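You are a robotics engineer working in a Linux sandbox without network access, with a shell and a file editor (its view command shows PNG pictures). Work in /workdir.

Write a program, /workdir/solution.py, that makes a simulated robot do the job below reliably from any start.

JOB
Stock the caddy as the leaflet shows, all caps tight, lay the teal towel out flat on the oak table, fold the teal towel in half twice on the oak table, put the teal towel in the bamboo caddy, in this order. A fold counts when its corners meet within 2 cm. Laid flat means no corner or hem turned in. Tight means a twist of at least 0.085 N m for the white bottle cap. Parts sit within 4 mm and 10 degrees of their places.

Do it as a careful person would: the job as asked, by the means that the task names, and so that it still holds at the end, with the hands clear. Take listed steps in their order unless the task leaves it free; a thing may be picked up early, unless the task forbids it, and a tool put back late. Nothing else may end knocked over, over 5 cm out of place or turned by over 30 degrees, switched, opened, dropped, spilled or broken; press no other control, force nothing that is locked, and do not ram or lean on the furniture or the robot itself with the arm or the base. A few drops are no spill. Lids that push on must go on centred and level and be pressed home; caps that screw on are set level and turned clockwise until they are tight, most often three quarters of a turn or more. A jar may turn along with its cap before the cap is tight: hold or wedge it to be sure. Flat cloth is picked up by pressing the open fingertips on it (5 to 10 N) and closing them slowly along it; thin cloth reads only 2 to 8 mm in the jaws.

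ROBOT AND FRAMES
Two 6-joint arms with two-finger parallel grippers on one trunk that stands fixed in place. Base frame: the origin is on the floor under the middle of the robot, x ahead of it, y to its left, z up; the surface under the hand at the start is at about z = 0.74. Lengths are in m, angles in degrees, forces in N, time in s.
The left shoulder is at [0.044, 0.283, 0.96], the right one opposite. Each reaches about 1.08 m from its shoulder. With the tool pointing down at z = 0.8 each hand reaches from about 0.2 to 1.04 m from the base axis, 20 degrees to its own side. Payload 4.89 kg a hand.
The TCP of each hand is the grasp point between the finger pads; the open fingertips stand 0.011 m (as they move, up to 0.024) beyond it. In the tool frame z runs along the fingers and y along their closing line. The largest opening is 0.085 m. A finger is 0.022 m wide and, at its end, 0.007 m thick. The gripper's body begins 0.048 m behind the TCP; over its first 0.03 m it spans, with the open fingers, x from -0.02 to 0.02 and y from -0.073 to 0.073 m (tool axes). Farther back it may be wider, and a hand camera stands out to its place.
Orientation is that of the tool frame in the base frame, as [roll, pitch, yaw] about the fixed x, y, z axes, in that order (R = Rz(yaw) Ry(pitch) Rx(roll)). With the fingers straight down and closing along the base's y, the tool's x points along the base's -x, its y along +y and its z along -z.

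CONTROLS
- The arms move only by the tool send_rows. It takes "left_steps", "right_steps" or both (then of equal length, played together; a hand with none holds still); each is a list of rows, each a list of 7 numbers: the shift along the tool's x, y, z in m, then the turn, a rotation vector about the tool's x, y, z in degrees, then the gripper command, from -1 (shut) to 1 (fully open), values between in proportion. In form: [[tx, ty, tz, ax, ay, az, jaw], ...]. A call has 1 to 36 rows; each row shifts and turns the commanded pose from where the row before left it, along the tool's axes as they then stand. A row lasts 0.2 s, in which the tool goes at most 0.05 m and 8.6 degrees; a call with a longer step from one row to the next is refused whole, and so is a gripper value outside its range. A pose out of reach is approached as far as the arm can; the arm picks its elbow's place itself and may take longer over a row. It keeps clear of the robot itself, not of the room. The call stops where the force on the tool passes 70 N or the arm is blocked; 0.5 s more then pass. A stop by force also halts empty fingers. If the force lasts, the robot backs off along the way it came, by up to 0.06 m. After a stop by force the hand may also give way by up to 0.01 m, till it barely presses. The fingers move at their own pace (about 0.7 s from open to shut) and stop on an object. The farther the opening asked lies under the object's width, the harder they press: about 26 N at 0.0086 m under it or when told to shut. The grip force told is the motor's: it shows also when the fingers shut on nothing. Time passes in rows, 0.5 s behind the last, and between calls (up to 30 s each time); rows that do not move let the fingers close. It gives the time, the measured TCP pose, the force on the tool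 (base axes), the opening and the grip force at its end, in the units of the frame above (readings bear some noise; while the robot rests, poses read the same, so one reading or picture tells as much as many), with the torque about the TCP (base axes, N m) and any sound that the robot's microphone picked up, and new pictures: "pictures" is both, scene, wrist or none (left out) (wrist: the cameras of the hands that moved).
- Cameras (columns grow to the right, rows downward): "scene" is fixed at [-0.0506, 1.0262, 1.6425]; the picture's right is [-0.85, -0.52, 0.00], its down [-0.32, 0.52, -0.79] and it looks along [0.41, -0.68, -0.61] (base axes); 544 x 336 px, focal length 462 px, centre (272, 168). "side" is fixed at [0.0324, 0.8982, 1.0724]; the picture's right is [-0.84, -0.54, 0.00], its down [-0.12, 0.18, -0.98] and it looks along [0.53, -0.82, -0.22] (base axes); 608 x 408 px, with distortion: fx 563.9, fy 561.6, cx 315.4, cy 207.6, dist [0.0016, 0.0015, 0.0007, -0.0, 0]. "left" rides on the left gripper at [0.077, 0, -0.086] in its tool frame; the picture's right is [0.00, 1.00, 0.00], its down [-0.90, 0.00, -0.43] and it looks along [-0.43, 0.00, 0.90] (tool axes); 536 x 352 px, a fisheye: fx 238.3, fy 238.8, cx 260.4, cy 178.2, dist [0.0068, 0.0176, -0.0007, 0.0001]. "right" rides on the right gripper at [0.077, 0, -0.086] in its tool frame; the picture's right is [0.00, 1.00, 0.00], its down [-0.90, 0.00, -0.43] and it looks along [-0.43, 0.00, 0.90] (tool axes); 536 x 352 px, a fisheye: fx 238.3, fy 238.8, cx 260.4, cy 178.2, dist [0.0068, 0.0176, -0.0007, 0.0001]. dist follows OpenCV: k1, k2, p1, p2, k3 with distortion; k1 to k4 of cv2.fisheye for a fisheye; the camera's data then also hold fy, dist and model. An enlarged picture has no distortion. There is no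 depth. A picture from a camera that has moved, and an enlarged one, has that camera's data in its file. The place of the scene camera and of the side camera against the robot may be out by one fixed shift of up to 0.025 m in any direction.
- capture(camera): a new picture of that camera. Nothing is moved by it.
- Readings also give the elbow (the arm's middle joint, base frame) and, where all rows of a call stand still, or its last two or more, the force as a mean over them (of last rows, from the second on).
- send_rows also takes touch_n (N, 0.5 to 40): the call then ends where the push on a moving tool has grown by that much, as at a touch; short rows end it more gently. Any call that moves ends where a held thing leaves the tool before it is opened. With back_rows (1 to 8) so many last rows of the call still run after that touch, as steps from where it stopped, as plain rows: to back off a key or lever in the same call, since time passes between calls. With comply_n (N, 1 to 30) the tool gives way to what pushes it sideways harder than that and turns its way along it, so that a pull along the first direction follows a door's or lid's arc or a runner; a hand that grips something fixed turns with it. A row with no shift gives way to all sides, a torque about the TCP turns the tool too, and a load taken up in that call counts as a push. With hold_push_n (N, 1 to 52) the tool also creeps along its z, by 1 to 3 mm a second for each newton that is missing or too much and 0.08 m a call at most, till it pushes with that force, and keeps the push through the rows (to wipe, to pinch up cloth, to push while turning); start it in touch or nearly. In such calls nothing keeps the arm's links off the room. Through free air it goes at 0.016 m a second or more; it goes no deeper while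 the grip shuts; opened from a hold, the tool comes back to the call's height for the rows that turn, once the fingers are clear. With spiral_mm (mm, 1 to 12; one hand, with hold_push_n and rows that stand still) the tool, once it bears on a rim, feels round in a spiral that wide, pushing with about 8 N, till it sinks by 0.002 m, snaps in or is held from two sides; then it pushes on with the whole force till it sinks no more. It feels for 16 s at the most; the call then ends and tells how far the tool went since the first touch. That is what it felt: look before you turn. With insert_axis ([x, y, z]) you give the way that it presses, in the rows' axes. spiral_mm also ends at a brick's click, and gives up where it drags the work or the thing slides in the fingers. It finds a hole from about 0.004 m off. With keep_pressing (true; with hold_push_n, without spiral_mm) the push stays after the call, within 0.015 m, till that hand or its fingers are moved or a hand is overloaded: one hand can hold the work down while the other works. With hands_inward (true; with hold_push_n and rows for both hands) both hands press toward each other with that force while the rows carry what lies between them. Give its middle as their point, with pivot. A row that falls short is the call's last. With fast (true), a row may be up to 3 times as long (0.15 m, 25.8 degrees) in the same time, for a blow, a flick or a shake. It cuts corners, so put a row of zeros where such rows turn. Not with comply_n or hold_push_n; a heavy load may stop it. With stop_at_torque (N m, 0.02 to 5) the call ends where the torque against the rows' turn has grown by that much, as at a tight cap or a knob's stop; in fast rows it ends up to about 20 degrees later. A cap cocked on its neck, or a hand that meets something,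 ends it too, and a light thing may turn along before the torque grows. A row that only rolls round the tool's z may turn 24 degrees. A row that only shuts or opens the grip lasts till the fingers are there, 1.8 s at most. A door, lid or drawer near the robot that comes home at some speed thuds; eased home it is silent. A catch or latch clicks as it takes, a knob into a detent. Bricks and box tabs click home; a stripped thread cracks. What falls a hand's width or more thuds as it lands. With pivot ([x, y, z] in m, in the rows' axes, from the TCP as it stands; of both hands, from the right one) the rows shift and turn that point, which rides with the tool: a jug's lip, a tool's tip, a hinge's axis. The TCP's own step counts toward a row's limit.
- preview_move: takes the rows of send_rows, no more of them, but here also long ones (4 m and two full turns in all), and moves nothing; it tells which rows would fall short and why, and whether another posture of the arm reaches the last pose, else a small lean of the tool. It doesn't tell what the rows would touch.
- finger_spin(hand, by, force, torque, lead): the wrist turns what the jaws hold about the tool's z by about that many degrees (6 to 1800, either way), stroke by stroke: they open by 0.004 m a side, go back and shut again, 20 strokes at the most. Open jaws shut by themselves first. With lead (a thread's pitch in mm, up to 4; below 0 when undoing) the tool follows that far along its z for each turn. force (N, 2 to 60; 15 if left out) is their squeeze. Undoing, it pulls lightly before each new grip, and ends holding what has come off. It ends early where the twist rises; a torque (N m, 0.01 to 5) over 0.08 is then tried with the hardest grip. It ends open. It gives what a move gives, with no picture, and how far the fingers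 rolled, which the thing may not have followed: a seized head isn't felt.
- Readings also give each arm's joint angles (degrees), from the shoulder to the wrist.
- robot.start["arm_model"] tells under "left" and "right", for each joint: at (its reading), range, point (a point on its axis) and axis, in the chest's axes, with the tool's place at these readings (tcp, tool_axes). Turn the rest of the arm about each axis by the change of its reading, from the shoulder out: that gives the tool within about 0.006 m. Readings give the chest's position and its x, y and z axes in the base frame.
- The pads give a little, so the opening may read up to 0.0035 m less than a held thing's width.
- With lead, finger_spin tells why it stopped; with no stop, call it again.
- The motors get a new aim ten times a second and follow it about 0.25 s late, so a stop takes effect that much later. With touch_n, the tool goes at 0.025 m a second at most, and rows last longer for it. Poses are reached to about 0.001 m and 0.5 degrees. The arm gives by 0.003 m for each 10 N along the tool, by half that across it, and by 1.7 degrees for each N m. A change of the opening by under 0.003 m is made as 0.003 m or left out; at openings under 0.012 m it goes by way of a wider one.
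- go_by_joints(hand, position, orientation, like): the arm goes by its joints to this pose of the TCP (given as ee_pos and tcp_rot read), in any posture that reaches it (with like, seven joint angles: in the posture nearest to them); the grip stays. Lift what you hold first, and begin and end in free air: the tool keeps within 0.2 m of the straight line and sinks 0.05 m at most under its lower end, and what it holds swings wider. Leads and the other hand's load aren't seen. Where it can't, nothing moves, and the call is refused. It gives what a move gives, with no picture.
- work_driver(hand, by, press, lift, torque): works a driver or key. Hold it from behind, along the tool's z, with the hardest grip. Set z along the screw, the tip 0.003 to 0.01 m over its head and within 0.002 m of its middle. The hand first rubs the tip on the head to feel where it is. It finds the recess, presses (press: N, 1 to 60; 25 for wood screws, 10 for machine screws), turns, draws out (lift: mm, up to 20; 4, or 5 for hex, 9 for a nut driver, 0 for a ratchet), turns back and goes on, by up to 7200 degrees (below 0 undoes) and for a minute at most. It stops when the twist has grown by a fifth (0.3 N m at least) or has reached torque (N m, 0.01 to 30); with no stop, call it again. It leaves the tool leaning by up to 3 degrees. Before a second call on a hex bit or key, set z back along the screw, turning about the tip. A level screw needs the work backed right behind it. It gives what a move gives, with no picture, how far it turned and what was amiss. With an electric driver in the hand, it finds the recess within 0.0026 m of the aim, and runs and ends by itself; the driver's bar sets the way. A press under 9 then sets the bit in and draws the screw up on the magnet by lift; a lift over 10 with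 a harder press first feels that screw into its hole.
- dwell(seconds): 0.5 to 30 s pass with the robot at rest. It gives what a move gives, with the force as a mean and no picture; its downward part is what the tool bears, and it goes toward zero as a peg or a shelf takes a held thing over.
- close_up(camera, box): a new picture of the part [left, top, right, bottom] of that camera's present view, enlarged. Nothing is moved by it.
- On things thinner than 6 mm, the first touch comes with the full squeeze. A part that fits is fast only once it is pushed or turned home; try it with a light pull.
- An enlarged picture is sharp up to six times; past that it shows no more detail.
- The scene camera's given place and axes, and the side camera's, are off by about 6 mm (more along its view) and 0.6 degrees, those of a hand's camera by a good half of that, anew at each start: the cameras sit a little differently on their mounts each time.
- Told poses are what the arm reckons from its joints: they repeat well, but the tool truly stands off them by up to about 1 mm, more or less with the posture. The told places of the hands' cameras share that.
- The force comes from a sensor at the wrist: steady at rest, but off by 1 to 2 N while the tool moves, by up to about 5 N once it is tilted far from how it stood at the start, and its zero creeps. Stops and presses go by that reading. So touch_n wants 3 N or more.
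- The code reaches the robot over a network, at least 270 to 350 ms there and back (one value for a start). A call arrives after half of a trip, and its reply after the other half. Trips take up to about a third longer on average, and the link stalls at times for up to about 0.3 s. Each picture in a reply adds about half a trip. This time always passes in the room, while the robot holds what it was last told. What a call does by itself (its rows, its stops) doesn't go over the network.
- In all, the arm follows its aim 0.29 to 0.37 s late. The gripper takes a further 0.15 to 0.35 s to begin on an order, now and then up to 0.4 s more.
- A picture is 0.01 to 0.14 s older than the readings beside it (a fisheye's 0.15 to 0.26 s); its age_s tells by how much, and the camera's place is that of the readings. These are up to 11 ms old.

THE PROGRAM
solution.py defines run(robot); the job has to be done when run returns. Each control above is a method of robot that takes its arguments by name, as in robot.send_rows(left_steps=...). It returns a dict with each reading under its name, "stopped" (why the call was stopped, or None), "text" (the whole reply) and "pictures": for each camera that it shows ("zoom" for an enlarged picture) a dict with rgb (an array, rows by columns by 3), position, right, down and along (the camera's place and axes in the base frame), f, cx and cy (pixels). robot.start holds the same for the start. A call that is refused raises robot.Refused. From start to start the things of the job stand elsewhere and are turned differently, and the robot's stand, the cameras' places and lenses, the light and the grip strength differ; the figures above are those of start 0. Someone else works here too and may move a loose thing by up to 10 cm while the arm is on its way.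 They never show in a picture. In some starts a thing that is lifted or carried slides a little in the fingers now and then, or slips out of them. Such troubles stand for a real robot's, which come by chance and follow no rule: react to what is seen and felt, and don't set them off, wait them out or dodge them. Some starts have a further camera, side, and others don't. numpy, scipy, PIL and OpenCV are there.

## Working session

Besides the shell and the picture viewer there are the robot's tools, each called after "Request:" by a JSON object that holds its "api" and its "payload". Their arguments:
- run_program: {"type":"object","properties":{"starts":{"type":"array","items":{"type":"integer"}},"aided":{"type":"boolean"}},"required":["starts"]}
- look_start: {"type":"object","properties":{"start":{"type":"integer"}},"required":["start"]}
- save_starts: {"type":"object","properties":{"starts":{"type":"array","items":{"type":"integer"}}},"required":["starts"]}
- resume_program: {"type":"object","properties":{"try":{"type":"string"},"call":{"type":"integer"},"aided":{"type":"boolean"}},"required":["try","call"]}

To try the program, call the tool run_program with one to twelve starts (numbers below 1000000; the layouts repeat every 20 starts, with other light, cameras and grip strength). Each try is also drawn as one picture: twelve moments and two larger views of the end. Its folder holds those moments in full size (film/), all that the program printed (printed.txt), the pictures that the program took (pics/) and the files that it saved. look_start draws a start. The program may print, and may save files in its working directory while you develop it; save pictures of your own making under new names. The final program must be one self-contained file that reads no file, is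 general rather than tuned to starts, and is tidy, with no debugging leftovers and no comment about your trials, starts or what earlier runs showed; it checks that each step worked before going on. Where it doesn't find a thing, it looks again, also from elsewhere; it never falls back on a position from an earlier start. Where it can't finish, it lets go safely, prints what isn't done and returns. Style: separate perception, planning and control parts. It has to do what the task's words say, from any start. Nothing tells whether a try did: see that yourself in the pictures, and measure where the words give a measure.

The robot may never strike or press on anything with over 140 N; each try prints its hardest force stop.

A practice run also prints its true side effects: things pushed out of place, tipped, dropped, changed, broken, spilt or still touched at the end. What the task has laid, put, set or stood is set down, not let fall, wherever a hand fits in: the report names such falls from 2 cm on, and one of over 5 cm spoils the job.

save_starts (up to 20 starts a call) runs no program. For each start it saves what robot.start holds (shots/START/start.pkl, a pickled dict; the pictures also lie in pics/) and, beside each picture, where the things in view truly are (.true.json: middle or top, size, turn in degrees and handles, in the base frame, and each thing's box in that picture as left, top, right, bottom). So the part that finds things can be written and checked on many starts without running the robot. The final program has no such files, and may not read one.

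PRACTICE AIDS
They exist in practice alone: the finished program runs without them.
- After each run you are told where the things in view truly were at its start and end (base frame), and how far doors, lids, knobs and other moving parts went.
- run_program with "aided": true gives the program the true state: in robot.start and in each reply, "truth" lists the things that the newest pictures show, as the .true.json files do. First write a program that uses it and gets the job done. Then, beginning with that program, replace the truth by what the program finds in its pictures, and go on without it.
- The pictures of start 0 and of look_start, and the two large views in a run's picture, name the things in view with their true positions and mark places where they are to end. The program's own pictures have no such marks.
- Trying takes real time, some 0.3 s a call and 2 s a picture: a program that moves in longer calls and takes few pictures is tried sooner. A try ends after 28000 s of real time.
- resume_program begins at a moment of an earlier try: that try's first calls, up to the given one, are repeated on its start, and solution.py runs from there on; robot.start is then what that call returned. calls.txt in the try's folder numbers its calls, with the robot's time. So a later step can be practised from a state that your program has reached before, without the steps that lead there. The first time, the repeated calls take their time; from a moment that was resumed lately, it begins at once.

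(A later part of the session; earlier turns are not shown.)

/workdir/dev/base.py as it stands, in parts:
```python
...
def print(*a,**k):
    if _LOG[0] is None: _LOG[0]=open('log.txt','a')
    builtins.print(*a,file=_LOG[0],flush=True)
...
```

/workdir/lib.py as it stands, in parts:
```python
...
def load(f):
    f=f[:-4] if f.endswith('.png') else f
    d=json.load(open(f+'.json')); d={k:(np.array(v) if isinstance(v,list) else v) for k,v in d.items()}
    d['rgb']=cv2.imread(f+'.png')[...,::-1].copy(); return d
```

```bash
cd /workdir; cat dev/base.py; cat dev/tw.py; cat build.sh lib.py mont.py om.py rv.sh lg.sh
```

```text
import numpy as np, cv2, time, pickle, json
from scipy.spatial.transform import Rotation as Rot, Slerp
np.set_printoptions(precision=4, suppress=True, linewidth=160)
TZ=0.74
import builtins
_LOG=[None]
def print(*a,**k):
    if _LOG[0] is None: _LOG[0]=open('log.txt','a')
    builtins.print(*a,file=_LOG[0],flush=True)
def rpy(r): return Rot.from_euler('xyz', r, degrees=True).as_matrix()
def rot(axis,deg): return Rot.from_euler(axis,deg,degrees=True).as_matrix()
def down(yaw=0, pitch=0, roll=0):
    return rot('z',yaw)@rot('y',pitch)@rot('x',roll)@np.diag([-1.,1,-1])
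def V(*a): return np.array(a,float)
class Arms:
    def __init__(s,robot):
        s.robot=robot; s.st=dict(robot.start); s.t0=time.time()
        s.w={h:(0.0 if s.st[h+'_gripper_force']>5 else s.st[h+'_grip_width']) for h in('left','right')}
        s.log=[]
    def pos(s,h): return np.array(s.st[h+'_ee_pos'])
    def R(s,h): return rpy(s.st[h+'_tcp_rot'])
    def force(s,h): return np.array(s.st[h+'_ft_force'])
    def width(s,h): return s.st[h+'_grip_width']
    def upd(s,r):
        s.st.update(r); return r
    def towel(s):
        for t in s.st.get('truth',[]):
            if t['name']=='teal towel': return t
    def thing(s,n):
        for t in s.st.get('truth',[]):
            if t['name']==n and 'centre' in t: return t
    def jaw(s,w): return float(np.clip(w/0.085*2-1,-1,1))
    def path(s,paths,step=0.04,turn=8,hold=0,**kw):
        # paths: hand -> list of (p,R,w); equal length
        cur={h:(s.pos(h),s.R(h),s.w[h]) for h in paths}
        rows={h:[] for h in paths}
        for k in range(len(next(iter(paths.values())))):
            n=1;tg={}
            for h in paths:
                p,R,w=paths[h][k]
                p=cur[h][0] if p is None else np.array(p,float); R=cur[h][1] if R is None else R; w=cur[h][2] if w is None else w
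                rv=Rot.from_matrix(cur[h][1].T@R).as_rotvec(degrees=True)
                tg[h]=(p,R,w,rv)
                n=max(n,int(np.ceil(max(np.linalg.norm(p-cur[h][0])/step,np.linalg.norm(rv)/turn))))
            for h in paths:
                p,R,w,rv=tg[h];P,R0,w0=cur[h]
                for i in range(n):
                    Ri=R0@Rot.from_rotvec(rv*i/n,degrees=True).as_matrix()
                    rows[h].append([*map(float,Ri.T@(p-P)/n),*map(float,rv/n),s.jaw(w)])
                cur[h]=(p,R,w)
        for h in paths:
            s.w[h]=cur[h][2]
            rows[h]+=[[0]*6+[s.jaw(s.w[h])]]*hold
        return s.rows(rows,**kw)
    def rows(s,rows,pictures='none',**kw):
        N=len(next(iter(rows.values())))
        for i in range(0,N,36):
            r=s.upd(s.robot.send_rows(**{h+'_steps':rows[h][i:i+36] for h in rows},pictures=pictures if i+36>=N else 'none',**kw))
            print('  [%.0f/%.0f]'%(r['t'],time.time()-s.t0),*[f"{h} {s.pos(h)} {s.st[h+'_tcp_rot']} F{s.st[h+'_ft_force']} w{s.width(h)} g{s.st[h+'_gripper_force']}" for h in rows],(r['stopped'] or '')[:70], *[l for l in r['text'].split('\n') if 'sound' in l or 'hear' in l])
            for l in r['text'].split('\n'):
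                if not l.startswith(('left','right','t:','chest','stopped')): print('   TEXT',l)
            if r['stopped']: break
        return r
    def go(s,h,p=None,R=None,w=None,**kw): return s.path({h:[(p,R,w)]},**kw)
    def grip(s,h,w,n=1,**kw):
        w0=s.width(h); s.w[h]=w
        return s.rows({h:[[0]*6+[s.jaw(w0+(w-w0)*(i+1)/n)] for i in range(n)]},**kw)
    def cap(s,c):
        r=s.robot.capture(camera=c)
        if 'truth' in r: s.st['truth']=r['truth']
        return r['pictures'][c]
    def zoom(s,c,box):
        r=s.robot.close_up(camera=c,box=[int(b) for b in box]); return r['pictures']['zoom']
def project(pic,P):
    d=np.asarray(P,float)-pic['position']
    x,y,z=d@pic['right'],d@pic['down'],d@pic['along']
    if pic.get('model')=='fisheye':
        r=np.hypot(x,y)+1e-12; th=np.arctan2(r,z); k=pic['dist']; t2=th*th
        s=th*(1+t2*(k[0]+t2*(k[1]+t2*(k[2]+t2*k[3]))))/r
    else: s=1/np.maximum(z,1e-6)
    return np.stack([pic['f']*x*s+pic['cx'],pic.get('fy',pic['f'])*y*s+pic['cy']],-1)
def ortho(pic,c,half,z=TZ,res=0.001):
    n=int(2*half/res); g=(np.arange(n)-n/2+.5)*res
    X,Y=np.meshgrid(c[0]-g,c[1]-g,indexing='ij')
    uv=project(pic,np.stack([X,Y,np.full_like(X,z)],-1)).astype(np.float32)
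    return cv2.remap(pic['rgb'],uv[...,0],uv[...,1],cv2.INTER_LINEAR)
def save(name,rgb): cv2.imwrite(name,rgb[...,::-1])
def unit(v): v=np.array(v,float); return v/np.linalg.norm(v)
def pinch(A,h,p,R,w=0.04,push=6,n=6):
    A.go(h,V(p[0],p[1],TZ+0.04),R,w)
    A.go(h,V(p[0],p[1],TZ+0.01),touch_n=4)
    A.grip(h,0,n=n,hold_push_n=push)
def tc(A):
    t=A.towel()
    if t is None: print('no towel in view'); return
    c=np.array(t['own_corners']); print('TOWEL',c.tolist(),'sides',np.linalg.norm(c-np.roll(c,-1,0),axis=1).round(3),'top',t['top_z'],'open',t['lies_open']); return c
L=0.30
def teal(rgb):
    im=cv2.GaussianBlur(rgb.astype(np.float32),(0,0),0.8)+4
    Lg=np.log(im); a=Lg[...,1]-Lg[...,0]; b=Lg[...,2]-Lg[...,1]
    return (a>0.12)&(b<0.04+0.05*a)&(b>-0.3)&(im.max(2)>25), a
def outline(pic,c,half=0.3,z=TZ+0.004):
    o=ortho(pic,c,half,z); m,a=teal(o)
    m=cv2.morphologyEx(m.astype(np.uint8),cv2.MORPH_OPEN,np.ones((3,3),np.uint8))
    cs,_=cv2.findContours(m,cv2.RETR_EXTERNAL,cv2.CHAIN_APPROX_NONE)
    k=max(cs,key=cv2.contourArea)[:,0].astype(float); n=len(o)
    P=np.c_[c[0]-(k[:,1]-n/2+.5)*0.001,c[1]-(k[:,0]-n/2+.5)*0.001]
    from scipy.ndimage import gaussian_filter1d
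    P=gaussian_filter1d(P,1.5,axis=0,mode='wrap')
    if np.sum(P[:,0]*np.roll(P[:,1],-1)-P[:,1]*np.roll(P[:,0],-1))<0: P=P[::-1]
    P=np.vstack([P,P[:1]]); s=np.r_[0,np.cumsum(np.linalg.norm(np.diff(P,axis=0),axis=1))]
    t=np.arange(0,s[-1],0.002)
    return np.c_[np.interp(t,s,P[:,0]),np.interp(t,s,P[:,1])],o
def cross2(a,b): return a[...,0]*b[...,1]-a[...,1]*b[...,0]
def area(P): return 0.5*cross2(P,np.roll(P,-1,0)).sum()
def turning(P,near,far):
    a=np.roll(P,near,0)-np.roll(P,far,0); b=np.roll(P,-far,0)-np.roll(P,-near,0)
    return np.degrees(np.arctan2(cross2(a,b),(a*b).sum(1)))
def vertices(P):
    T=turning(P,0,12); Tn=turning(P,2,8); Tf=turning(P,3,18); n=len(P); out=[]
    for i in range(n):
        if T[i]>35 and T[i]>=T[np.arange(i-10,i+11)%n].max():
            inward=unit(unit(P[(i+14)%n]-P[i])+unit(P[i-14]-P[i]))
            out.append(dict(i=i,p=P[i],near=Tn[i],far=Tf[i],inward=inward,doubt=(abs(Tn[i]-88)+abs(Tf[i]-90))/60))
    return out
def hem_pairs(P):
    vs=vertices(P); n=len(P); T=turning(P,0,10); out=[]
    for a in vs:
        for b in vs:
            if a is b: continue
            m=(b['i']-a['i'])%n; s=m*0.002; d=np.linalg.norm(a['p']-b['p'])
            if d<0.13 or s>0.5: continue
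            mid=T[(a['i']+np.arange(12,m-11))%n]
            kink=max(0,np.abs(mid).max()-20)/60
            cost=max(0,0.27-s)/0.1+max(0,s-0.31)/0.05+kink+min(a['doubt'],b['doubt'])+0.5*min(max(a['doubt'],b['doubt']),1.2)
            out.append((cost,a,b,s))
    return sorted(out,key=lambda x:x[0])
def quad(P):
    vs=sorted(vertices(P),key=lambda v:v['doubt'])[:4]
    if len(vs)<4: return None
    vs.sort(key=lambda v:v['i']); n=len(P); C=[]
    for v in vs:
        ls=[]
        for sg in(-1,1):
            q=P[(v['i']+sg*np.arange(3,16))%n]; m=q.mean(0); d=np.linalg.svd(q-m)[2][0]; ls.append((m,d))
        (m1,d1),(m2,d2)=ls; C.append(m1+d1*cross2(m2-m1,d2)/cross2(d1,d2))
    return np.array(C)
def draw(o,c,P,name,pts=(),truth=None):
    o=o.copy(); n=len(o); px=lambda p:(int((c[1]-p[1])*1000+n/2),int((c[0]-p[0])*1000+n/2))
    for v in vertices(P): cv2.putText(o,'%d/%d'%(v['near'],v['far']),px(v['p']),0,0.4,(0,0,0),1)
    for p in pts: cv2.circle(o,px(p),5,(255,0,0),2)
    if truth is not None:
        for k,p in enumerate(truth): cv2.circle(o,px(p),2,(255,255,0),-1)
    save(name,o)
def yaw_for(d,pref=0):
    y=np.degrees(np.arctan2(d[1],d[0]))-90
    return (y-pref+90)%180-90+pref
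def pinch2(A,G,w=0.04,push=6):
    A.path({h:[(V(*p,TZ+0.11),down(y),w),(V(*p,TZ+0.036),None,None)] for h,(p,y) in G.items()})
    for h,(p,y) in G.items():
        A.go(h,V(*p,TZ+0.01),touch_n=4)
        A.grip(h,0,hold_push_n=push)
        if A.width(h)>0.0015 and A.st[h+'_gripper_force']<15:
            A.grip(h,0.02); A.grip(h,0)
    return all(A.width(h)>0.0015 for h in G)
def let_go(A,hs,w=0.04,up=0.07):
    A.path({h:[(None,None,w)] for h in hs})
    A.path({h:[(A.pos(h)+V(0,0,up),None,None)] for h in hs})
class Towel:
    def __init__(s,A):
        s.A=A; s.n=0
        if not any(t['name']=='oak table' for t in A.st.get('truth',[])): A.cap('right')
        T=[t for t in A.st['truth'] if t['name']=='oak table'][0]['top']
        cad=[t for t in A.st['truth'] if t['name']=='bamboo caddy' and 'top' in t][0]
        s.tray=V(*cad['top']); s.cyaw=cad['yaw']
        s.c=V(max(0.47,T[0]-0.34+0.19),(T[1]-0.57+s.tray[1]-0.12)/2)
    def look(s,c=None,z=1.12,half=0.3,zz=0.004):
        A=s.A; c=s.c if c is None else c
        A.path({'right':[(V(c[0],c[1],z),down(0),0.085)],'left':[(V(0.45,0.15,1.05),down(0),0.085)]})
        pic=A.cap('right'); s.pic=pic; s.tr=tc(A); s.lc=c
        s.P,s.o=outline(pic,c,half,TZ+zz); print('area',area(s.P)/L/L); return s.P
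    def show(s,pts=()):
        s.n+=1; draw(s.o,s.lc,s.P,'o%02d.png'%s.n,pts,s.tr)
    def drag_in(s,P):
        A=s.A; m=P.mean(0); 
        if P[:,1].min()>s.c[1]-0.15: return False
        d=V(0,1); vs=vertices(P); v=max(vs,key=lambda v:v['p']@d*10-0.5*v['doubt']); s.show([v['p']])
        p=v['p']+0.028*v['inward']
        pinch2(A,{'right':(p,yaw_for(v['inward']))})
        A.path({'right':[(A.pos('right')+V(0,0,0.03),None,None),(V(p[0],s.c[1]+0.13,TZ+0.055),None,None),(V(p[0],s.c[1]+0.14,TZ+0.032),None,None)]},step=0.025)
        let_go(A,['right']); return True
    def spread(s,a,b,sep):
        A=s.A; u=V(0.4,0.9)
        if a['p']@u<b['p']@u: a,b=b,a
        s.show([a['p'],b['p']])
        ang=np.degrees(np.arctan2(*(a['p']-b['p'])[::-1]))-90
        G={h:(v['p']+0.028*v['inward'],yaw_for(v['inward'],ang*0.5)) for h,v in(('left',a),('right',b))}
        print('G',G,ang)
        if not pinch2(A,G):
            let_go(A,G); return
        d=np.linalg.norm(G['left'][0]-G['right'][0]); x1=s.c[0]+L/2-0.02; x0=max(x1-0.41,0.25); y=s.c[1]; top=TZ+0.38
        sg={'left':1,'right':-1}
        A.path({h:[(V(*G[h][0],TZ+0.2),None,None),(V(x0+0.08,y+sg[h]*d/2,top),down(G[h][1]-ang),None)] for h in G},step=0.03)
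        A.path({h:[(V(x0+0.08,y+sg[h]*0.19,top),None,None)] for h in G},touch_n=3,step=0.01)
        d=A.pos('left')[1]-A.pos('right')[1]; print('taut at',d); A.cap('right'); tc(A)
        d-=0.025
        W=[(x0,top),(x1-0.06,TZ+0.06),(x1,TZ+0.032)]
        A.path({h:[(V(x,y+sg[h]*d/2,z),None,None) for x,z in W] for h in G},step=0.025)
        let_go(A,G)
    def flatten(s):
        P=s.look(V(*s.A.towel()['centre'][:2]),zz=0.01)
        if s.drag_in(P): P=s.look(zz=0.008)
        for k in range(4):
            C=quad(P)
            if C is not None:
                sd=np.linalg.norm(C-np.roll(C,1,0),axis=1); print('quad',C.tolist(),sd)
                if sd.min()>0.27 and area(P)>0.93*L*L: s.show(C); return C
            prs=hem_pairs(P); print([(round(c,2),round(x,3)) for c,a,b,x in prs[:4]])
            if k==3: s.show(); break
            s.spread(*prs[0][1:]); P=s.look()
    def fold1(s,C,a=0.008,b=0.022,pitch=0,short=0.0,zend=0.012):
        A=s.A; o=np.argsort(C[:,0]); near=C[o[:2]]; far=C[o[2:]]; near=near[np.argsort(-near[:,1])]; far=far[np.argsort(-far[:,1])]
        G={};E={}
        for k,h in enumerate(('left','right')):
            f=unit(near[k]-far[k]); i=unit(far[1-k]-far[k]); j=unit(near[1-k]-near[k])
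            G[h]=(far[k]+a*f+b*i,yaw_for(i)); E[h]=near[k]-(a+short)*f+(b+0.008)*j
        if not pinch2(A,G): return
        tc(A)
        def wp(h,t,z):
            R=down(G[h][1],-pitch*t); return (V(*(G[h][0]+(E[h]-G[h][0])*t),TZ+z)-0.024*R[:,2],R,None)
        W=[(0.12,0.048),(0.35,0.10),(0.55,0.115),(0.8,0.07)]
        A.path({h:[wp(h,t,z) for t,z in W] for h in G},step=0.02,pictures='wrist'); tc(A)
        A.path({h:[wp(h,1,zend)] for h in G},step=0.015,pictures='wrist'); tc(A)
        A.path({h:[(None,None,0.04)] for h in G},pictures='wrist'); tc(A)
        A.path({h:[(A.pos(h)-A.R(h)[:,2]*0.07,None,None)] for h in G})
    def fold2(s,C,mode):
        A=s.A; o=np.argsort(C[:,1]); a=C[o[:2]].mean(0); b=C[o[2:]].mean(0); f=unit(b-a); h='right'
        ins=0.02; p=a+ins*f; e=b-ins*f
        if not pinch2(A,{h:(p,yaw_for(f if mode else V(-f[1],f[0])))},w=0.045,push=8): return
        W=[(0.12,0.045),(0.35,0.095),(0.55,0.11),(0.8,0.07)]
        A.path({h:[(V(*(p+(e-p)*t),TZ+0.027+z),None,None) for t,z in W]},step=0.02,pictures='wrist'); tc(A)
        A.go(h,V(*e,TZ+0.045),step=0.015,pictures='wrist'); tc(A)
        let_go(A,[h])
    def foldA(s,C,w=0.034,ins=0.024,tilt=0,zend=0.014,endin=0.036,turn=90):
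        A=s.A; o=np.argsort(C[:,0]); near=C[o[:2]]; far=C[o[2:]]; near=near[np.argsort(-near[:,1])]; far=far[np.argsort(-far[:,1])]
        G={};E={};S={};D={};sg={'left':-1,'right':1}
        for k,h in enumerate(('left','right')):
            f=unit(near[k]-far[k]); i=unit(far[1-k]-far[k]); j=unit(near[1-k]-near[k]); d=unit(f+i); D[h]=unit(j-f)
            G[h]=(far[k]+ins*d,yaw_for(d)); S[h]=far[k]+(ins+w/2-0.003)*d; E[h]=near[k]+endin*D[h]
        if not pinch2(A,G,w): return
        tc(A)
        def wp(h,t,z):
            R=Rot.from_rotvec(V(D[h][1],-D[h][0],0)*tilt*t,degrees=True).as_matrix()@down(G[h][1]+sg[h]*turn*t)
            return (V(*(S[h]+(E[h]-S[h])*t),TZ+z)-0.024*R[:,2],R,None)
        W=[(0.02,0.015),(0.12,0.048),(0.35,0.10),(0.55,0.115),(0.8,0.07)]
        A.path({h:[wp(h,t,z) for t,z in W] for h in G},step=0.02); tc(A)
        A.path({h:[wp(h,1,zend)] for h in G},step=0.015,pictures='wrist'); tc(A)
        A.path({h:[(None,None,0.04)] for h in G},pictures='wrist'); tc(A)
        A.path({h:[(A.pos(h)-A.R(h)[:,2]*0.07,None,None)] for h in G})
    def foldB(s,C,mode=90,w=0.04,ins=0.018,t0=0,t1=50,zend=0.024,endin=0.036,across=0.5):
        A=s.A; o=np.argsort(C[:,1]); e0=C[o[:2]]; e1=C[o[2:]]; e0=e0[np.argsort(e0[:,0])]; e1=e1[np.argsort(e1[:,0])]
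        a=e0[0]+across*(e0[1]-e0[0]); b=e1[0]+across*(e1[1]-e1[0]); f=unit(b-a); h='right'
        p=a+ins*f; e=b-endin*f; y=yaw_for(f if mode else V(-f[1],f[0]),-20)
        def wp(t,z,ta):
            R=Rot.from_rotvec(V(-f[1],f[0],0)*(t0+(t1-t0)*ta),degrees=True).as_matrix()@down(y)
            return (V(*(p+(e-p)*t),TZ+z)-0.024*R[:,2],R,None)
        if not pinch2(A,{h:(p,y)},w=w,push=7): return
        tc(A)
        W=[(0.08,0.025,0),(0.18,0.055,.1),(0.38,0.10,.4),(0.58,0.115,.7),(0.8,0.08,1)]
        A.path({h:[wp(*x) for x in W]},step=0.02); tc(A)
        A.path({h:[wp(1,zend,1)]},step=0.015,pictures='wrist'); tc(A)
        A.cap('left')
        A.go(h,None,None,0.025,pictures='wrist'); tc(A)
        A.go(h,A.pos(h)-A.R(h)[:,2]*0.07)
#!/bin/bash
cd /workdir; cat "${@/#/dev/}" > solution.py; python3 -c "import solution"
import json,cv2,numpy as np,glob
def load(f):
    f=f[:-4] if f.endswith('.png') else f
    d=json.load(open(f+'.json')); d={k:(np.array(v) if isinstance(v,list) else v) for k,v in d.items()}
    d['rgb']=cv2.imread(f+'.png')[...,::-1].copy(); return d
import cv2, numpy as np, sys
def mont(files, cols, out, scale=1.0, labels=None):
    ims=[cv2.imread(f) if isinstance(f,str) else f for f in files]
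    ims=[cv2.resize(i,None,fx=scale,fy=scale,interpolation=cv2.INTER_AREA if scale<1 else cv2.INTER_CUBIC) if i is not None else np.zeros((10,10,3),np.uint8) for i in ims]
    h=max(i.shape[0] for i in ims); w=max(i.shape[1] for i in ims)
    rows=(len(ims)+cols-1)//cols
    M=np.zeros((rows*h,cols*w,3),np.uint8)
    for k,i in enumerate(ims):
        r,c=divmod(k,cols); M[r*h:r*h+i.shape[0],c*w:c*w+i.shape[1]]=i
        if labels: cv2.putText(M,str(labels[k]),(c*w+4,r*h+16),0,0.5,(0,255,255),1)
    cv2.imwrite(out,M)
if __name__=='__main__':
    out=sys.argv[1]; cols=int(sys.argv[2]); sc=float(sys.argv[3]); f=sys.argv[4:]
    mont(f,cols,out,sc,[x.split('/')[-1][:-4] for x in f])
import sys,glob,cv2,numpy as np
from mont import mont
run=sys.argv[1]; sc=float(sys.argv[2]); pat=sys.argv[3] if len(sys.argv)>3 else 'o*.png'
ds=sorted(glob.glob(f'runs/{run}_start*'),key=lambda d:int(d.split('start')[1].split('_')[0]))
F=[sorted(glob.glob(d+'/'+pat)) for d in ds]; n=max(map(len,F))
mont([f for fs in F for f in fs+['none']*(n-len(fs))],n,'v/a.png',sc,[d.split('start')[1] for d in ds for k in range(n)])
#!/bin/bash
# montage of the last run's own pictures: cols scale lastN
d=$(ls -d runs/* | tail -1); echo $d
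python3 mont.py v/a.png ${1:-4} ${2:-0.7} $(ls $d/pics/*.png | grep -v /000_ | grep -v scene | tail -${3:-8})
#!/bin/bash
# compact log view
sed -E 's/ +/ /g; s/stopped in row ([0-9]+) \((left|right) hand\): the force on the tool ch.*/TOUCH/; s/np.float64//g; s/array//g; s/(0\.[0-9]{3})[0-9]+/\1/g' "$1" | sed -E 's/\[-?1[78][0-9]\.[0-9], -?0\.[0-9], (-?[0-9]+)\.[0-9]\]/y\1/g' | sed -n "${2:-1},${3:-\$}p" | cut -c1-${4:-190}
```

```bash
cd /workdir; cat dev/exp015.py; echo ------; cat dev/exp022.py; echo -----; cat tr2.py; python3 tr2.py | head -80; ls runs/010_start0/pics runs/011_start0/pics
```

```text
def lean(f,deg): return Rot.from_rotvec(V(-f[1],f[0],0)*deg,degrees=True).as_matrix()
def tip(p,z,R): return V(p[0],p[1],TZ+z)-0.024*R[:,2]
def carry(A,G,E,f,t1,zend,peak=0.115):
    W=[(0.06,0.025,0),(0.18,0.055,.1),(0.38,0.10,.4),(0.58,peak,.7),(0.8,0.08,1)]
    def wp(h,t,z,ta):
        R=lean(f,t1*ta)@down(G[h][1]); return (tip(G[h][0]+(E[h]-G[h][0])*t,z,R),R,None)
    A.path({h:[wp(h,*x) for x in W] for h in G},step=0.02); tc(A)
    A.path({h:[wp(h,1,zend,1)] for h in G},step=0.015,pictures='wrist'); tc(A)
    A.path({h:[(None,None,0.025)] for h in G},pictures='wrist'); tc(A)
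    A.path({h:[(A.pos(h)-A.R(h)[:,2]*0.07,None,None)] for h in G})
def run(robot):
    A=Arms(robot); T=Towel(A)
    P=T.look(); C=quad(P)
    o=np.argsort(C[:,0]); near=C[o[:2]]; far=C[o[2:]]; near=near[np.argsort(-near[:,1])]; far=far[np.argsort(-far[:,1])]
    f=unit(near.mean(0)-far.mean(0)); G={}
    for k,h in enumerate(('left','right')):
        G[h]=(near[k]-0.02*f+0.022*unit(near[1-k]-near[k]),yaw_for(f,(-90,90)[k]))
    pinch2(A,G); 
    d=0.30-0.044; y=-0.35; xF=0.36; sg={'left':1,'right':-1}
    def both(W,**kw): A.path({h:[(V(x,y+sg[h]*d/2,TZ+0.024+z),down(-90*sg[h]),None) for x,z in W] for h in G},**kw); return tc(A)
    both([(0.38,0.08),(0.40,0.2),(xF-0.02,0.285)],step=0.03)
    both([(xF+0.01,0.268),(xF+0.06,0.258),(xF+0.11,0.235),(xF+0.15,0.17),(xF+0.15,0.125)],step=0.02,pictures='wrist')
    c=both([(xF+0.10,0.09)],step=0.02)[:,:2]
    m=c[[0,1]].mean(0); j=unit(c[0]-c[1]); f=V(-j[1],j[0]); print(m,j,f)
    E={h:m+sg[h]*j*d/2-0.030*f for h in G}
    A.path({h:[(V(*(E[h]-0.02*f),TZ+0.024+0.045),down(yaw_for(f,-90*sg[h])),None),(V(*E[h],TZ+0.024+0.014),None,None)] for h in G},step=0.015,pictures='wrist'); tc(A)
    A.path({h:[(None,None,0.03)] for h in G},pictures='wrist'); tc(A)
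    A.path({h:[(A.pos(h)+V(0,0,0.07),None,None)] for h in G})
    P=T.look(V(0.42,-0.36),z=0.95); T.show(); C=quad(P)
    o=np.argsort(C[:,1]); a=C[o[:2]].mean(0); b=C[o[2:]].mean(0); f=unit(b-a); h='right'
    G={h:(a+0.027*f,yaw_for(f,0))}
    pinch2(A,G,0.04,8); A.cap(h); c1=tc(A); sh=(c1-T.tr)[[0,3],:2].mean(0)
    carry(A,G,{h:b+sh-0.045*f},f,50,0.03)
    P=T.look(V(0.40,-0.29),z=0.9); T.show()
------
def lean(f,deg): return Rot.from_rotvec(V(-f[1],f[0],0)*deg,degrees=True).as_matrix()
def tip(p,z,R): return V(p[0],p[1],TZ+z)-0.024*R[:,2]
def carry(A,G,E,f,t1,zend,peak=0.115):
    W=[(0.06,0.025,0),(0.18,0.055,.1),(0.38,0.10,.4),(0.58,peak,.7),(0.8,0.08,1)]
    def wp(h,t,z,ta):
        R=lean(f,t1*ta)@down(G[h][1]); return (tip(G[h][0]+(E[h]-G[h][0])*t,z,R),R,None)
    A.path({h:[wp(h,*x) for x in W] for h in G},step=0.02); tc(A)
    A.path({h:[wp(h,1,zend,1)] for h in G},step=0.015,pictures='wrist'); tc(A)
    A.path({h:[(None,None,0.025)] for h in G},pictures='wrist'); tc(A)
    A.path({h:[(A.pos(h)-A.R(h)[:,2]*0.07,None,None)] for h in G})
def run(robot):
    A=Arms(robot); h='right'; u=rot('z',16)[:2,1]
    A.go(h,A.pos(h)+V(*(-0.003*u),0.004),None,0.075,pictures='wrist'); A.grip(h,0.075,pictures='wrist'); tc(A)
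    A.go(h,A.pos(h)+V(0,0,0.1),pictures='wrist'); tc(A)
-----
import json,glob,pickle,numpy as np
def truth(i):
    T={}
    for f in glob.glob(f'shots/{i}/pics/*.true.json'):
        for t in json.load(open(f))['things']:
            T[t['name']+('_top' if 'top' in t else '')]=t
    return T
if __name__=='__main__':
  for i in range(20):
    T=truth(i); s=pickle.load(open(f'shots/{i}/start.pkl','rb'))
    g=lambda n:('%.2f,%.2f'%tuple(T[n].get('centre',T[n].get('top'))[:2])) if n in T else '----'
    print(i,'tab',g('oak table_top'),'cad',g('bamboo caddy'),T.get('bamboo caddy',T.get('bamboo caddy_top',{})).get('yaw'),'| bot',g('micellar water bottle'),'jar',g('cotton pad jar'),'bru',g('face brush'),'cap',g('white bottle cap'),'lid',g('bamboo jar lid'),'cov',g('brush cover'),'| leaf',g('leaflet'),T.get('leaflet',{}).get('yaw'),'tow',g('teal towel'))
0 tab 0.59,0.03 cad 0.43,0.17 -90.0 | bot 0.66,0.32 jar 0.70,0.43 bru 0.65,0.24 cap 0.65,0.10 lid 0.54,0.36 cov 0.34,0.32 | leaf 0.81,0.15 -89.0 tow 0.50,-0.34
1 tab 0.59,-0.02 cad 0.41,0.11 -86.0 | bot 0.67,0.39 jar 0.51,0.34 bru 0.60,0.13 cap 0.45,0.27 lid 0.63,0.01 cov 0.59,0.26 | leaf 0.81,0.08 -90.0 tow 0.59,-0.41
2 tab 0.64,0.03 cad 0.48,0.17 -90.0 | bot 0.42,0.35 jar 0.38,0.44 bru 0.72,0.35 cap 0.47,0.43 lid 0.61,0.45 cov 0.67,0.22 | leaf 0.86,0.18 -90.0 tow 0.61,-0.43
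3 tab 0.69,0.08 cad 0.53,0.23 -90.0 | bot 0.47,0.45 jar 0.62,0.43 bru 0.73,0.29 cap 0.55,0.44 lid 0.72,0.42 cov 0.73,0.14 | leaf ---- None tow 0.63,-0.34
4 tab 0.64,-0.02 cad ---- -6.0 | bot 0.49,0.39 jar 0.50,0.27 bru 0.57,0.28 cap 0.37,0.28 lid 0.59,0.38 cov 0.67,0.13 | leaf 0.84,0.08 -86.0 tow 0.57,-0.40
5 tab 0.64,-0.02 cad 0.48,0.12 -90.0 | bot 0.38,0.39 jar 0.51,0.42 bru 0.61,0.33 cap 0.50,0.32 lid 0.66,-0.05 cov 0.68,0.15 | leaf 0.87,0.14 -88.0 tow 0.60,-0.45
6 tab 0.59,0.03 cad 0.43,0.17 -90.0 | bot 0.61,0.35 jar 0.46,0.36 bru 0.62,0.26 cap 0.58,0.43 lid 0.34,0.45 cov 0.62,0.16 | leaf 0.78,0.09 -93.0 tow 0.56,-0.40
7 tab 0.59,-0.02 cad 0.43,0.12 -90.0 | bot 0.41,0.30 jar 0.52,0.34 bru 0.49,-0.06 cap 0.63,0.26 lid 0.31,0.31 cov 0.48,0.41 | leaf 0.78,0.20 -95.0 tow 0.58,-0.43
8 tab 0.64,-0.02 cad 0.48,0.12 -90.0 | bot 0.63,0.34 jar 0.72,0.22 bru 0.57,0.35 cap 0.67,0.09 lid 0.49,0.37 cov 0.41,0.28 | leaf 0.87,0.12 -90.0 tow 0.56,-0.44
9 tab 0.59,0.13 cad 0.43,0.28 -90.0 | bot 0.33,0.54 jar 0.56,0.07 bru 0.49,0.45 cap 0.41,0.52 lid 0.53,0.55 cov 0.61,0.33 | leaf 0.82,0.35 -90.0 tow 0.53,-0.33
10 tab 0.74,-0.02 cad 0.58,0.12 -90.0 | bot 0.48,0.39 jar 0.71,-0.07 bru 0.79,0.24 cap 0.63,0.26 lid 0.55,0.32 cov 0.77,0.18 | leaf ---- None tow 0.67,-0.47
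11 tab 0.69,-0.02 cad 0.53,0.12 -90.0 | bot 0.47,0.37 jar 0.37,0.32 bru 0.76,0.23 cap 0.56,0.29 lid 0.72,0.29 cov 0.75,-0.00 | leaf 0.92,0.10 -90.0 tow 0.63,-0.41
12 tab 0.54,0.13 cad ---- -90.0 | bot 0.43,0.52 jar 0.29,0.49 bru 0.35,0.49 cap 0.60,0.47 lid 0.60,0.28 cov 0.51,0.45 | leaf 0.77,0.25 -87.0 tow 0.49,-0.30
13 tab 0.64,0.08 cad 0.48,0.23 -90.0 | bot 0.38,0.41 jar 0.52,0.45 bru 0.66,0.21 cap 0.71,0.35 lid 0.69,0.42 cov 0.73,0.28 | leaf 0.86,0.27 -91.0 tow 0.60,-0.37
14 tab 0.54,-0.02 cad 0.42,0.05 16.0 | bot 0.38,0.35 jar 0.28,0.27 bru 0.61,0.21 cap 0.29,0.40 lid 0.51,0.29 cov 0.61,0.08 | leaf 0.77,0.12 -90.0 tow 0.47,-0.38
15 tab 0.59,0.03 cad 0.43,0.17 -90.0 | bot 0.34,0.35 jar 0.59,0.43 bru 0.66,0.23 cap 0.47,0.40 lid 0.65,0.32 cov 0.58,0.33 | leaf 0.81,0.18 -92.0 tow 0.55,-0.41
16 tab 0.59,-0.02 cad 0.43,0.12 -90.0 | bot 0.36,0.39 jar 0.57,0.37 bru 0.55,0.28 cap 0.44,0.28 lid 0.63,0.15 cov 0.47,0.34 | leaf 0.81,0.06 -92.0 tow 0.57,-0.45
17 tab 0.54,-0.02 cad 0.43,0.05 8.0 | bot 0.26,0.28 jar 0.36,0.33 bru 0.62,0.02 cap 0.61,0.22 lid 0.61,0.36 cov 0.61,0.09 | leaf 0.77,0.12 -90.0 tow 0.46,-0.46
18 tab 0.64,0.08 cad 0.48,0.23 -90.0 | bot 0.41,0.38 jar 0.54,0.51 bru 0.66,0.06 cap 0.33,0.43 lid 0.53,0.40 cov 0.66,0.37 | leaf 0.86,0.23 -90.0 tow 0.63,-0.33
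19 tab 0.59,0.08 cad 0.49,0.14 10.0 | bot 0.30,0.34 jar 0.60,0.36 bru 0.66,0.21 cap 0.35,0.41 lid 0.47,0.36 cov 0.66,0.27 | leaf 0.82,0.22 -90.0 tow 0.55,-0.38
runs/010_start0/pics:
000_left.json
000_left.png
000_right.json
000_right.png
000_scene.json
000_scene.png
000_side.json
000_side.png
002_left.json
002_left.png
003_zoom.json
003_zoom.png
004_zoom.json
004_zoom.png
007_left.json
007_left.png
010_left.json
010_left.png
012_left.json
012_left.png
015_left.json
015_left.png
016_zoom.json
016_zoom.png
017_zoom.json
017_zoom.png
018_zoom.json
018_zoom.png
019_zoom.json
019_zoom.png
020_zoom.json
020_zoom.png

runs/011_start0/pics:
000_left.json
000_left.png
000_right.json
000_right.png
000_scene.json
000_scene.png
000_side.json
000_side.png
002_left.json
002_left.png
004_left.json
004_left.png
007_left.json
007_left.png
009_left.json
009_left.png
013_left.json
013_left.png
015_left.json
015_left.png
019_left.json
019_left.png
022_left.json
022_left.png
024_left.json
024_left.png
026_left.json
026_left.png
029_left.json
029_left.png
033_left.json
033_left.png
035_left.json
035_left.png
039_left.json
039_left.png
042_left.json
042_left.png
044_left.json
044_left.png
047_left.json
047_left.png
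049_left.json
049_left.png
053_left.json
053_left.png
055_left.json
055_left.png
059_left.json
059_left.png
062_left.json
062_left.png
064_left.json
064_left.png
067_left.json
067_left.png
069_left.json
069_left.png
073_left.json
073_left.png
075_left.json
075_left.png
078_left.json
078_left.png
080_left.json
080_left.png
082_left.json
082_left.png
086_left.json
086_left.png
089_left.json
089_left.png
091_left.json
091_left.png
094_left.json
094_left.png
096_left.json
096_left.png
100_left.json
100_left.png
102_left.json
102_left.png
105_left.json
105_left.png
107_left.json
107_left.png
109_left.json
109_left.png
113_left.json
113_left.png
115_left.json
115_left.png
118_left.json
118_left.png
120_left.json
120_left.png
122_left.json
122_left.png
126_left.json
126_left.png
128_left.json
128_left.png
130_left.json
130_left.png
133_left.json
133_left.png
```

View /workdir/start0/pics/000_left.png

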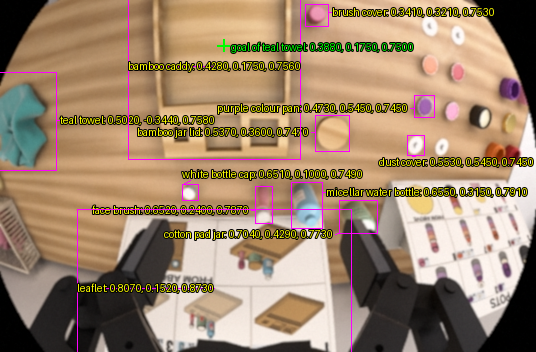

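View /workdir/start0/pics/000_scene.png

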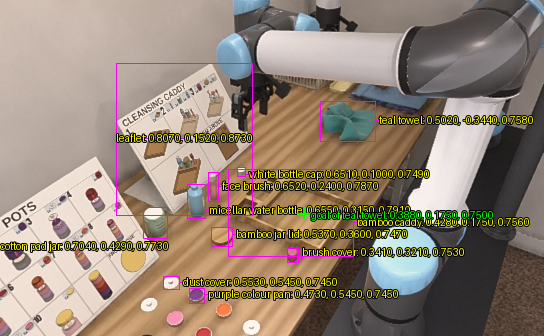

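```bash
cd /workdir; python3 mont.py v/a.png 3 0.95 runs/010_start0/pics/{002_left,007_left,010_left,012_left,015_left,003_zoom,004_zoom,016_zoom,017_zoom}.png; python3 - <<E
import json
for f in ['002_left','003_zoom','016_zoom']:
    print(json.load(open('runs/010_start0/pics/%s.json'%f)))
E
cat runs/010_start0/calls.txt | cut -c1-200
```

```text
{'position': [0.4224, 0.1727, 1.0163], 'right': [0.0028, 1.0, 0.0009], 'down': [0.9026, -0.0029, 0.4305], 'along': [0.4305, -0.0004, -0.9026], 'f': 238.3, 'cx': 260.4, 'cy': 178.2, 'fy': 238.8, 'dist': [0.0068, 0.0176, -0.0007, 0.0001], 'model': 'fisheye', 'age_s': 0.16}
{'position': [0.4225, 0.1728, 1.0164], 'right': [0.0027, 1.0, 0.0005], 'down': [0.9025, -0.0027, 0.4307], 'along': [0.4307, -0.0007, -0.9025], 'f': 550.6, 'cx': 269.0, 'cy': 399.2, 'age_s': 0.18}
{'position': [0.4714, 0.3283, 1.0356], 'right': [0.0028, 1.0, 0.0013], 'down': [0.9018, -0.0031, 0.4321], 'along': [0.4321, -0.0001, -0.9018], 'f': 1326.9, 'cx': 330.9, 'cy': -10.1, 'age_s': 0.162}
1 1.7 s send_rows
2 2.0 s capture
3 2.4 s close_up
4 2.8 s close_up
5 6.3 s send_rows
6 6.6 s capture
7 12.2 s send_rows
8 12.5 s capture
9 16.0 s send_rows
10 16.3 s capture
11 18.4 s send_rows
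12 18.6 s capture
13 19.1 s close_up
14 19.5 s close_up
15 19.9 s close_up
16 20.3 s close_up
17 20.8 s close_up
```

View /workdir/v/a.png

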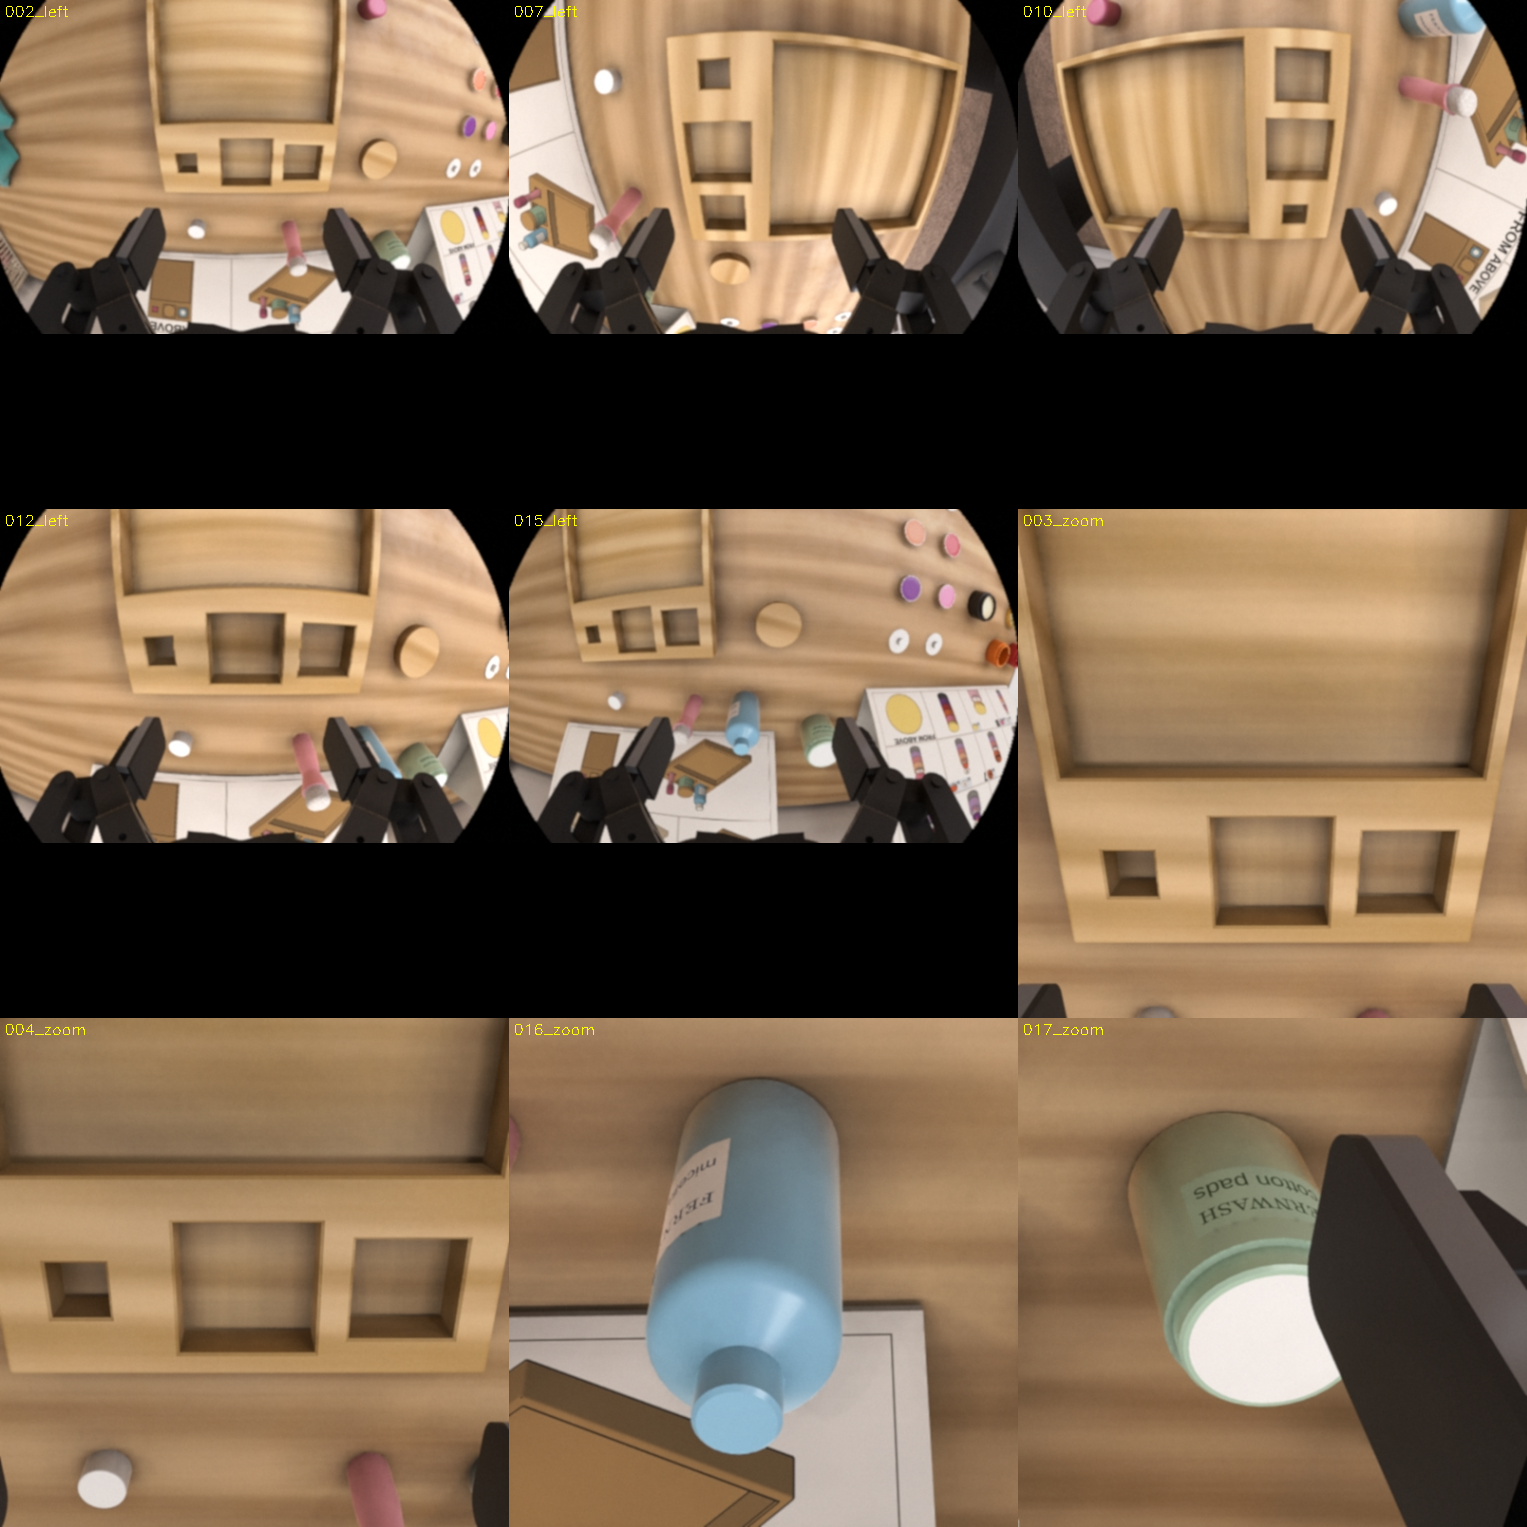

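```bash
cd /workdir; python3 mont.py v/a.png 4 0.7 runs/011_start0/pics/{002,007,013,022,026,033,042,047,053,062,067,073,080,086,091,100,105,109}_left.png; cat runs/011_start0/calls.txt | awk '{printf "%s:%s:%s ", $1,$2,substr($4,1,3)}'
```

```text
1:1.9:sen 2:2.2:cap 3:4.2:sen 4:4.5:cap 5:6.4:sen 6:6.7:cap 7:8.6:sen 8:8.8:cap 9:12.3:sen 10:13.8:sen 11:14.1:cap 12:15.9:sen 13:16.2:cap 14:17.8:sen 15:19.4:sen 16:19.6:cap 17:23.3:sen 18:23.6:cap 19:25.7:sen 20:26.0:cap 21:28.3:sen 22:28.6:cap 23:30.5:sen 24:30.8:cap 25:34.3:sen 26:35.8:sen 27:36.1:cap 28:38.7:sen 29:39.0:cap 30:40.6:sen 31:42.4:sen 32:42.7:cap 33:46.1:sen 34:46.4:cap 35:48.5:sen 36:48.8:cap 37:51.3:sen 38:51.6:cap 39:53.5:sen 40:53.8:cap 41:57.2:sen 42:58.8:sen 43:59.0:cap 44:61.7:sen 45:61.9:cap 46:63.8:sen 47:65.3:sen 48:65.6:cap 49:69.1:sen 50:69.4:cap 51:71.7:sen 52:72.0:cap 53:74.3:sen 54:74.5:cap 55:76.4:sen 56:76.7:cap 57:80.2:sen 58:81.5:sen 59:81.8:cap 60:84.3:sen 61:84.6:cap 62:86.6:sen 63:86.9:cap 64:89.0:sen 65:89.3:cap 66:91.4:sen 67:91.6:cap 68:93.7:sen 69:95.1:sen 70:95.3:cap 71:98.8:sen 72:99.1:cap 73:101.4:sen 74:101.7:cap 75:104.2:sen 76:104.5:cap 77:106.6:sen 78:106.8:cap 79:110.3:sen 80:111.9:sen 81:112.1:cap 82:114.2:sen 83:114.5:cap 84:116.5:sen 85:116.8:cap 86:118.9:sen 87:119.2:cap 88:121.3:sen 89:121.5:cap 90:123.7:sen 91:125.3:sen 92:125.6:cap 93:129.1:sen 94:129.3:cap 95:131.6:sen 96:131.9:cap 97:133.8:sen 98:134.1:cap 99:136.1:sen 100:136.4:cap 101:139.9:sen 102:141.2:sen 103:141.5:cap 104:143.3:sen 105:143.6:cap 106:146.3:sen 107:146.6:cap 108:149.2:sen 109:149.5:cap 
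```

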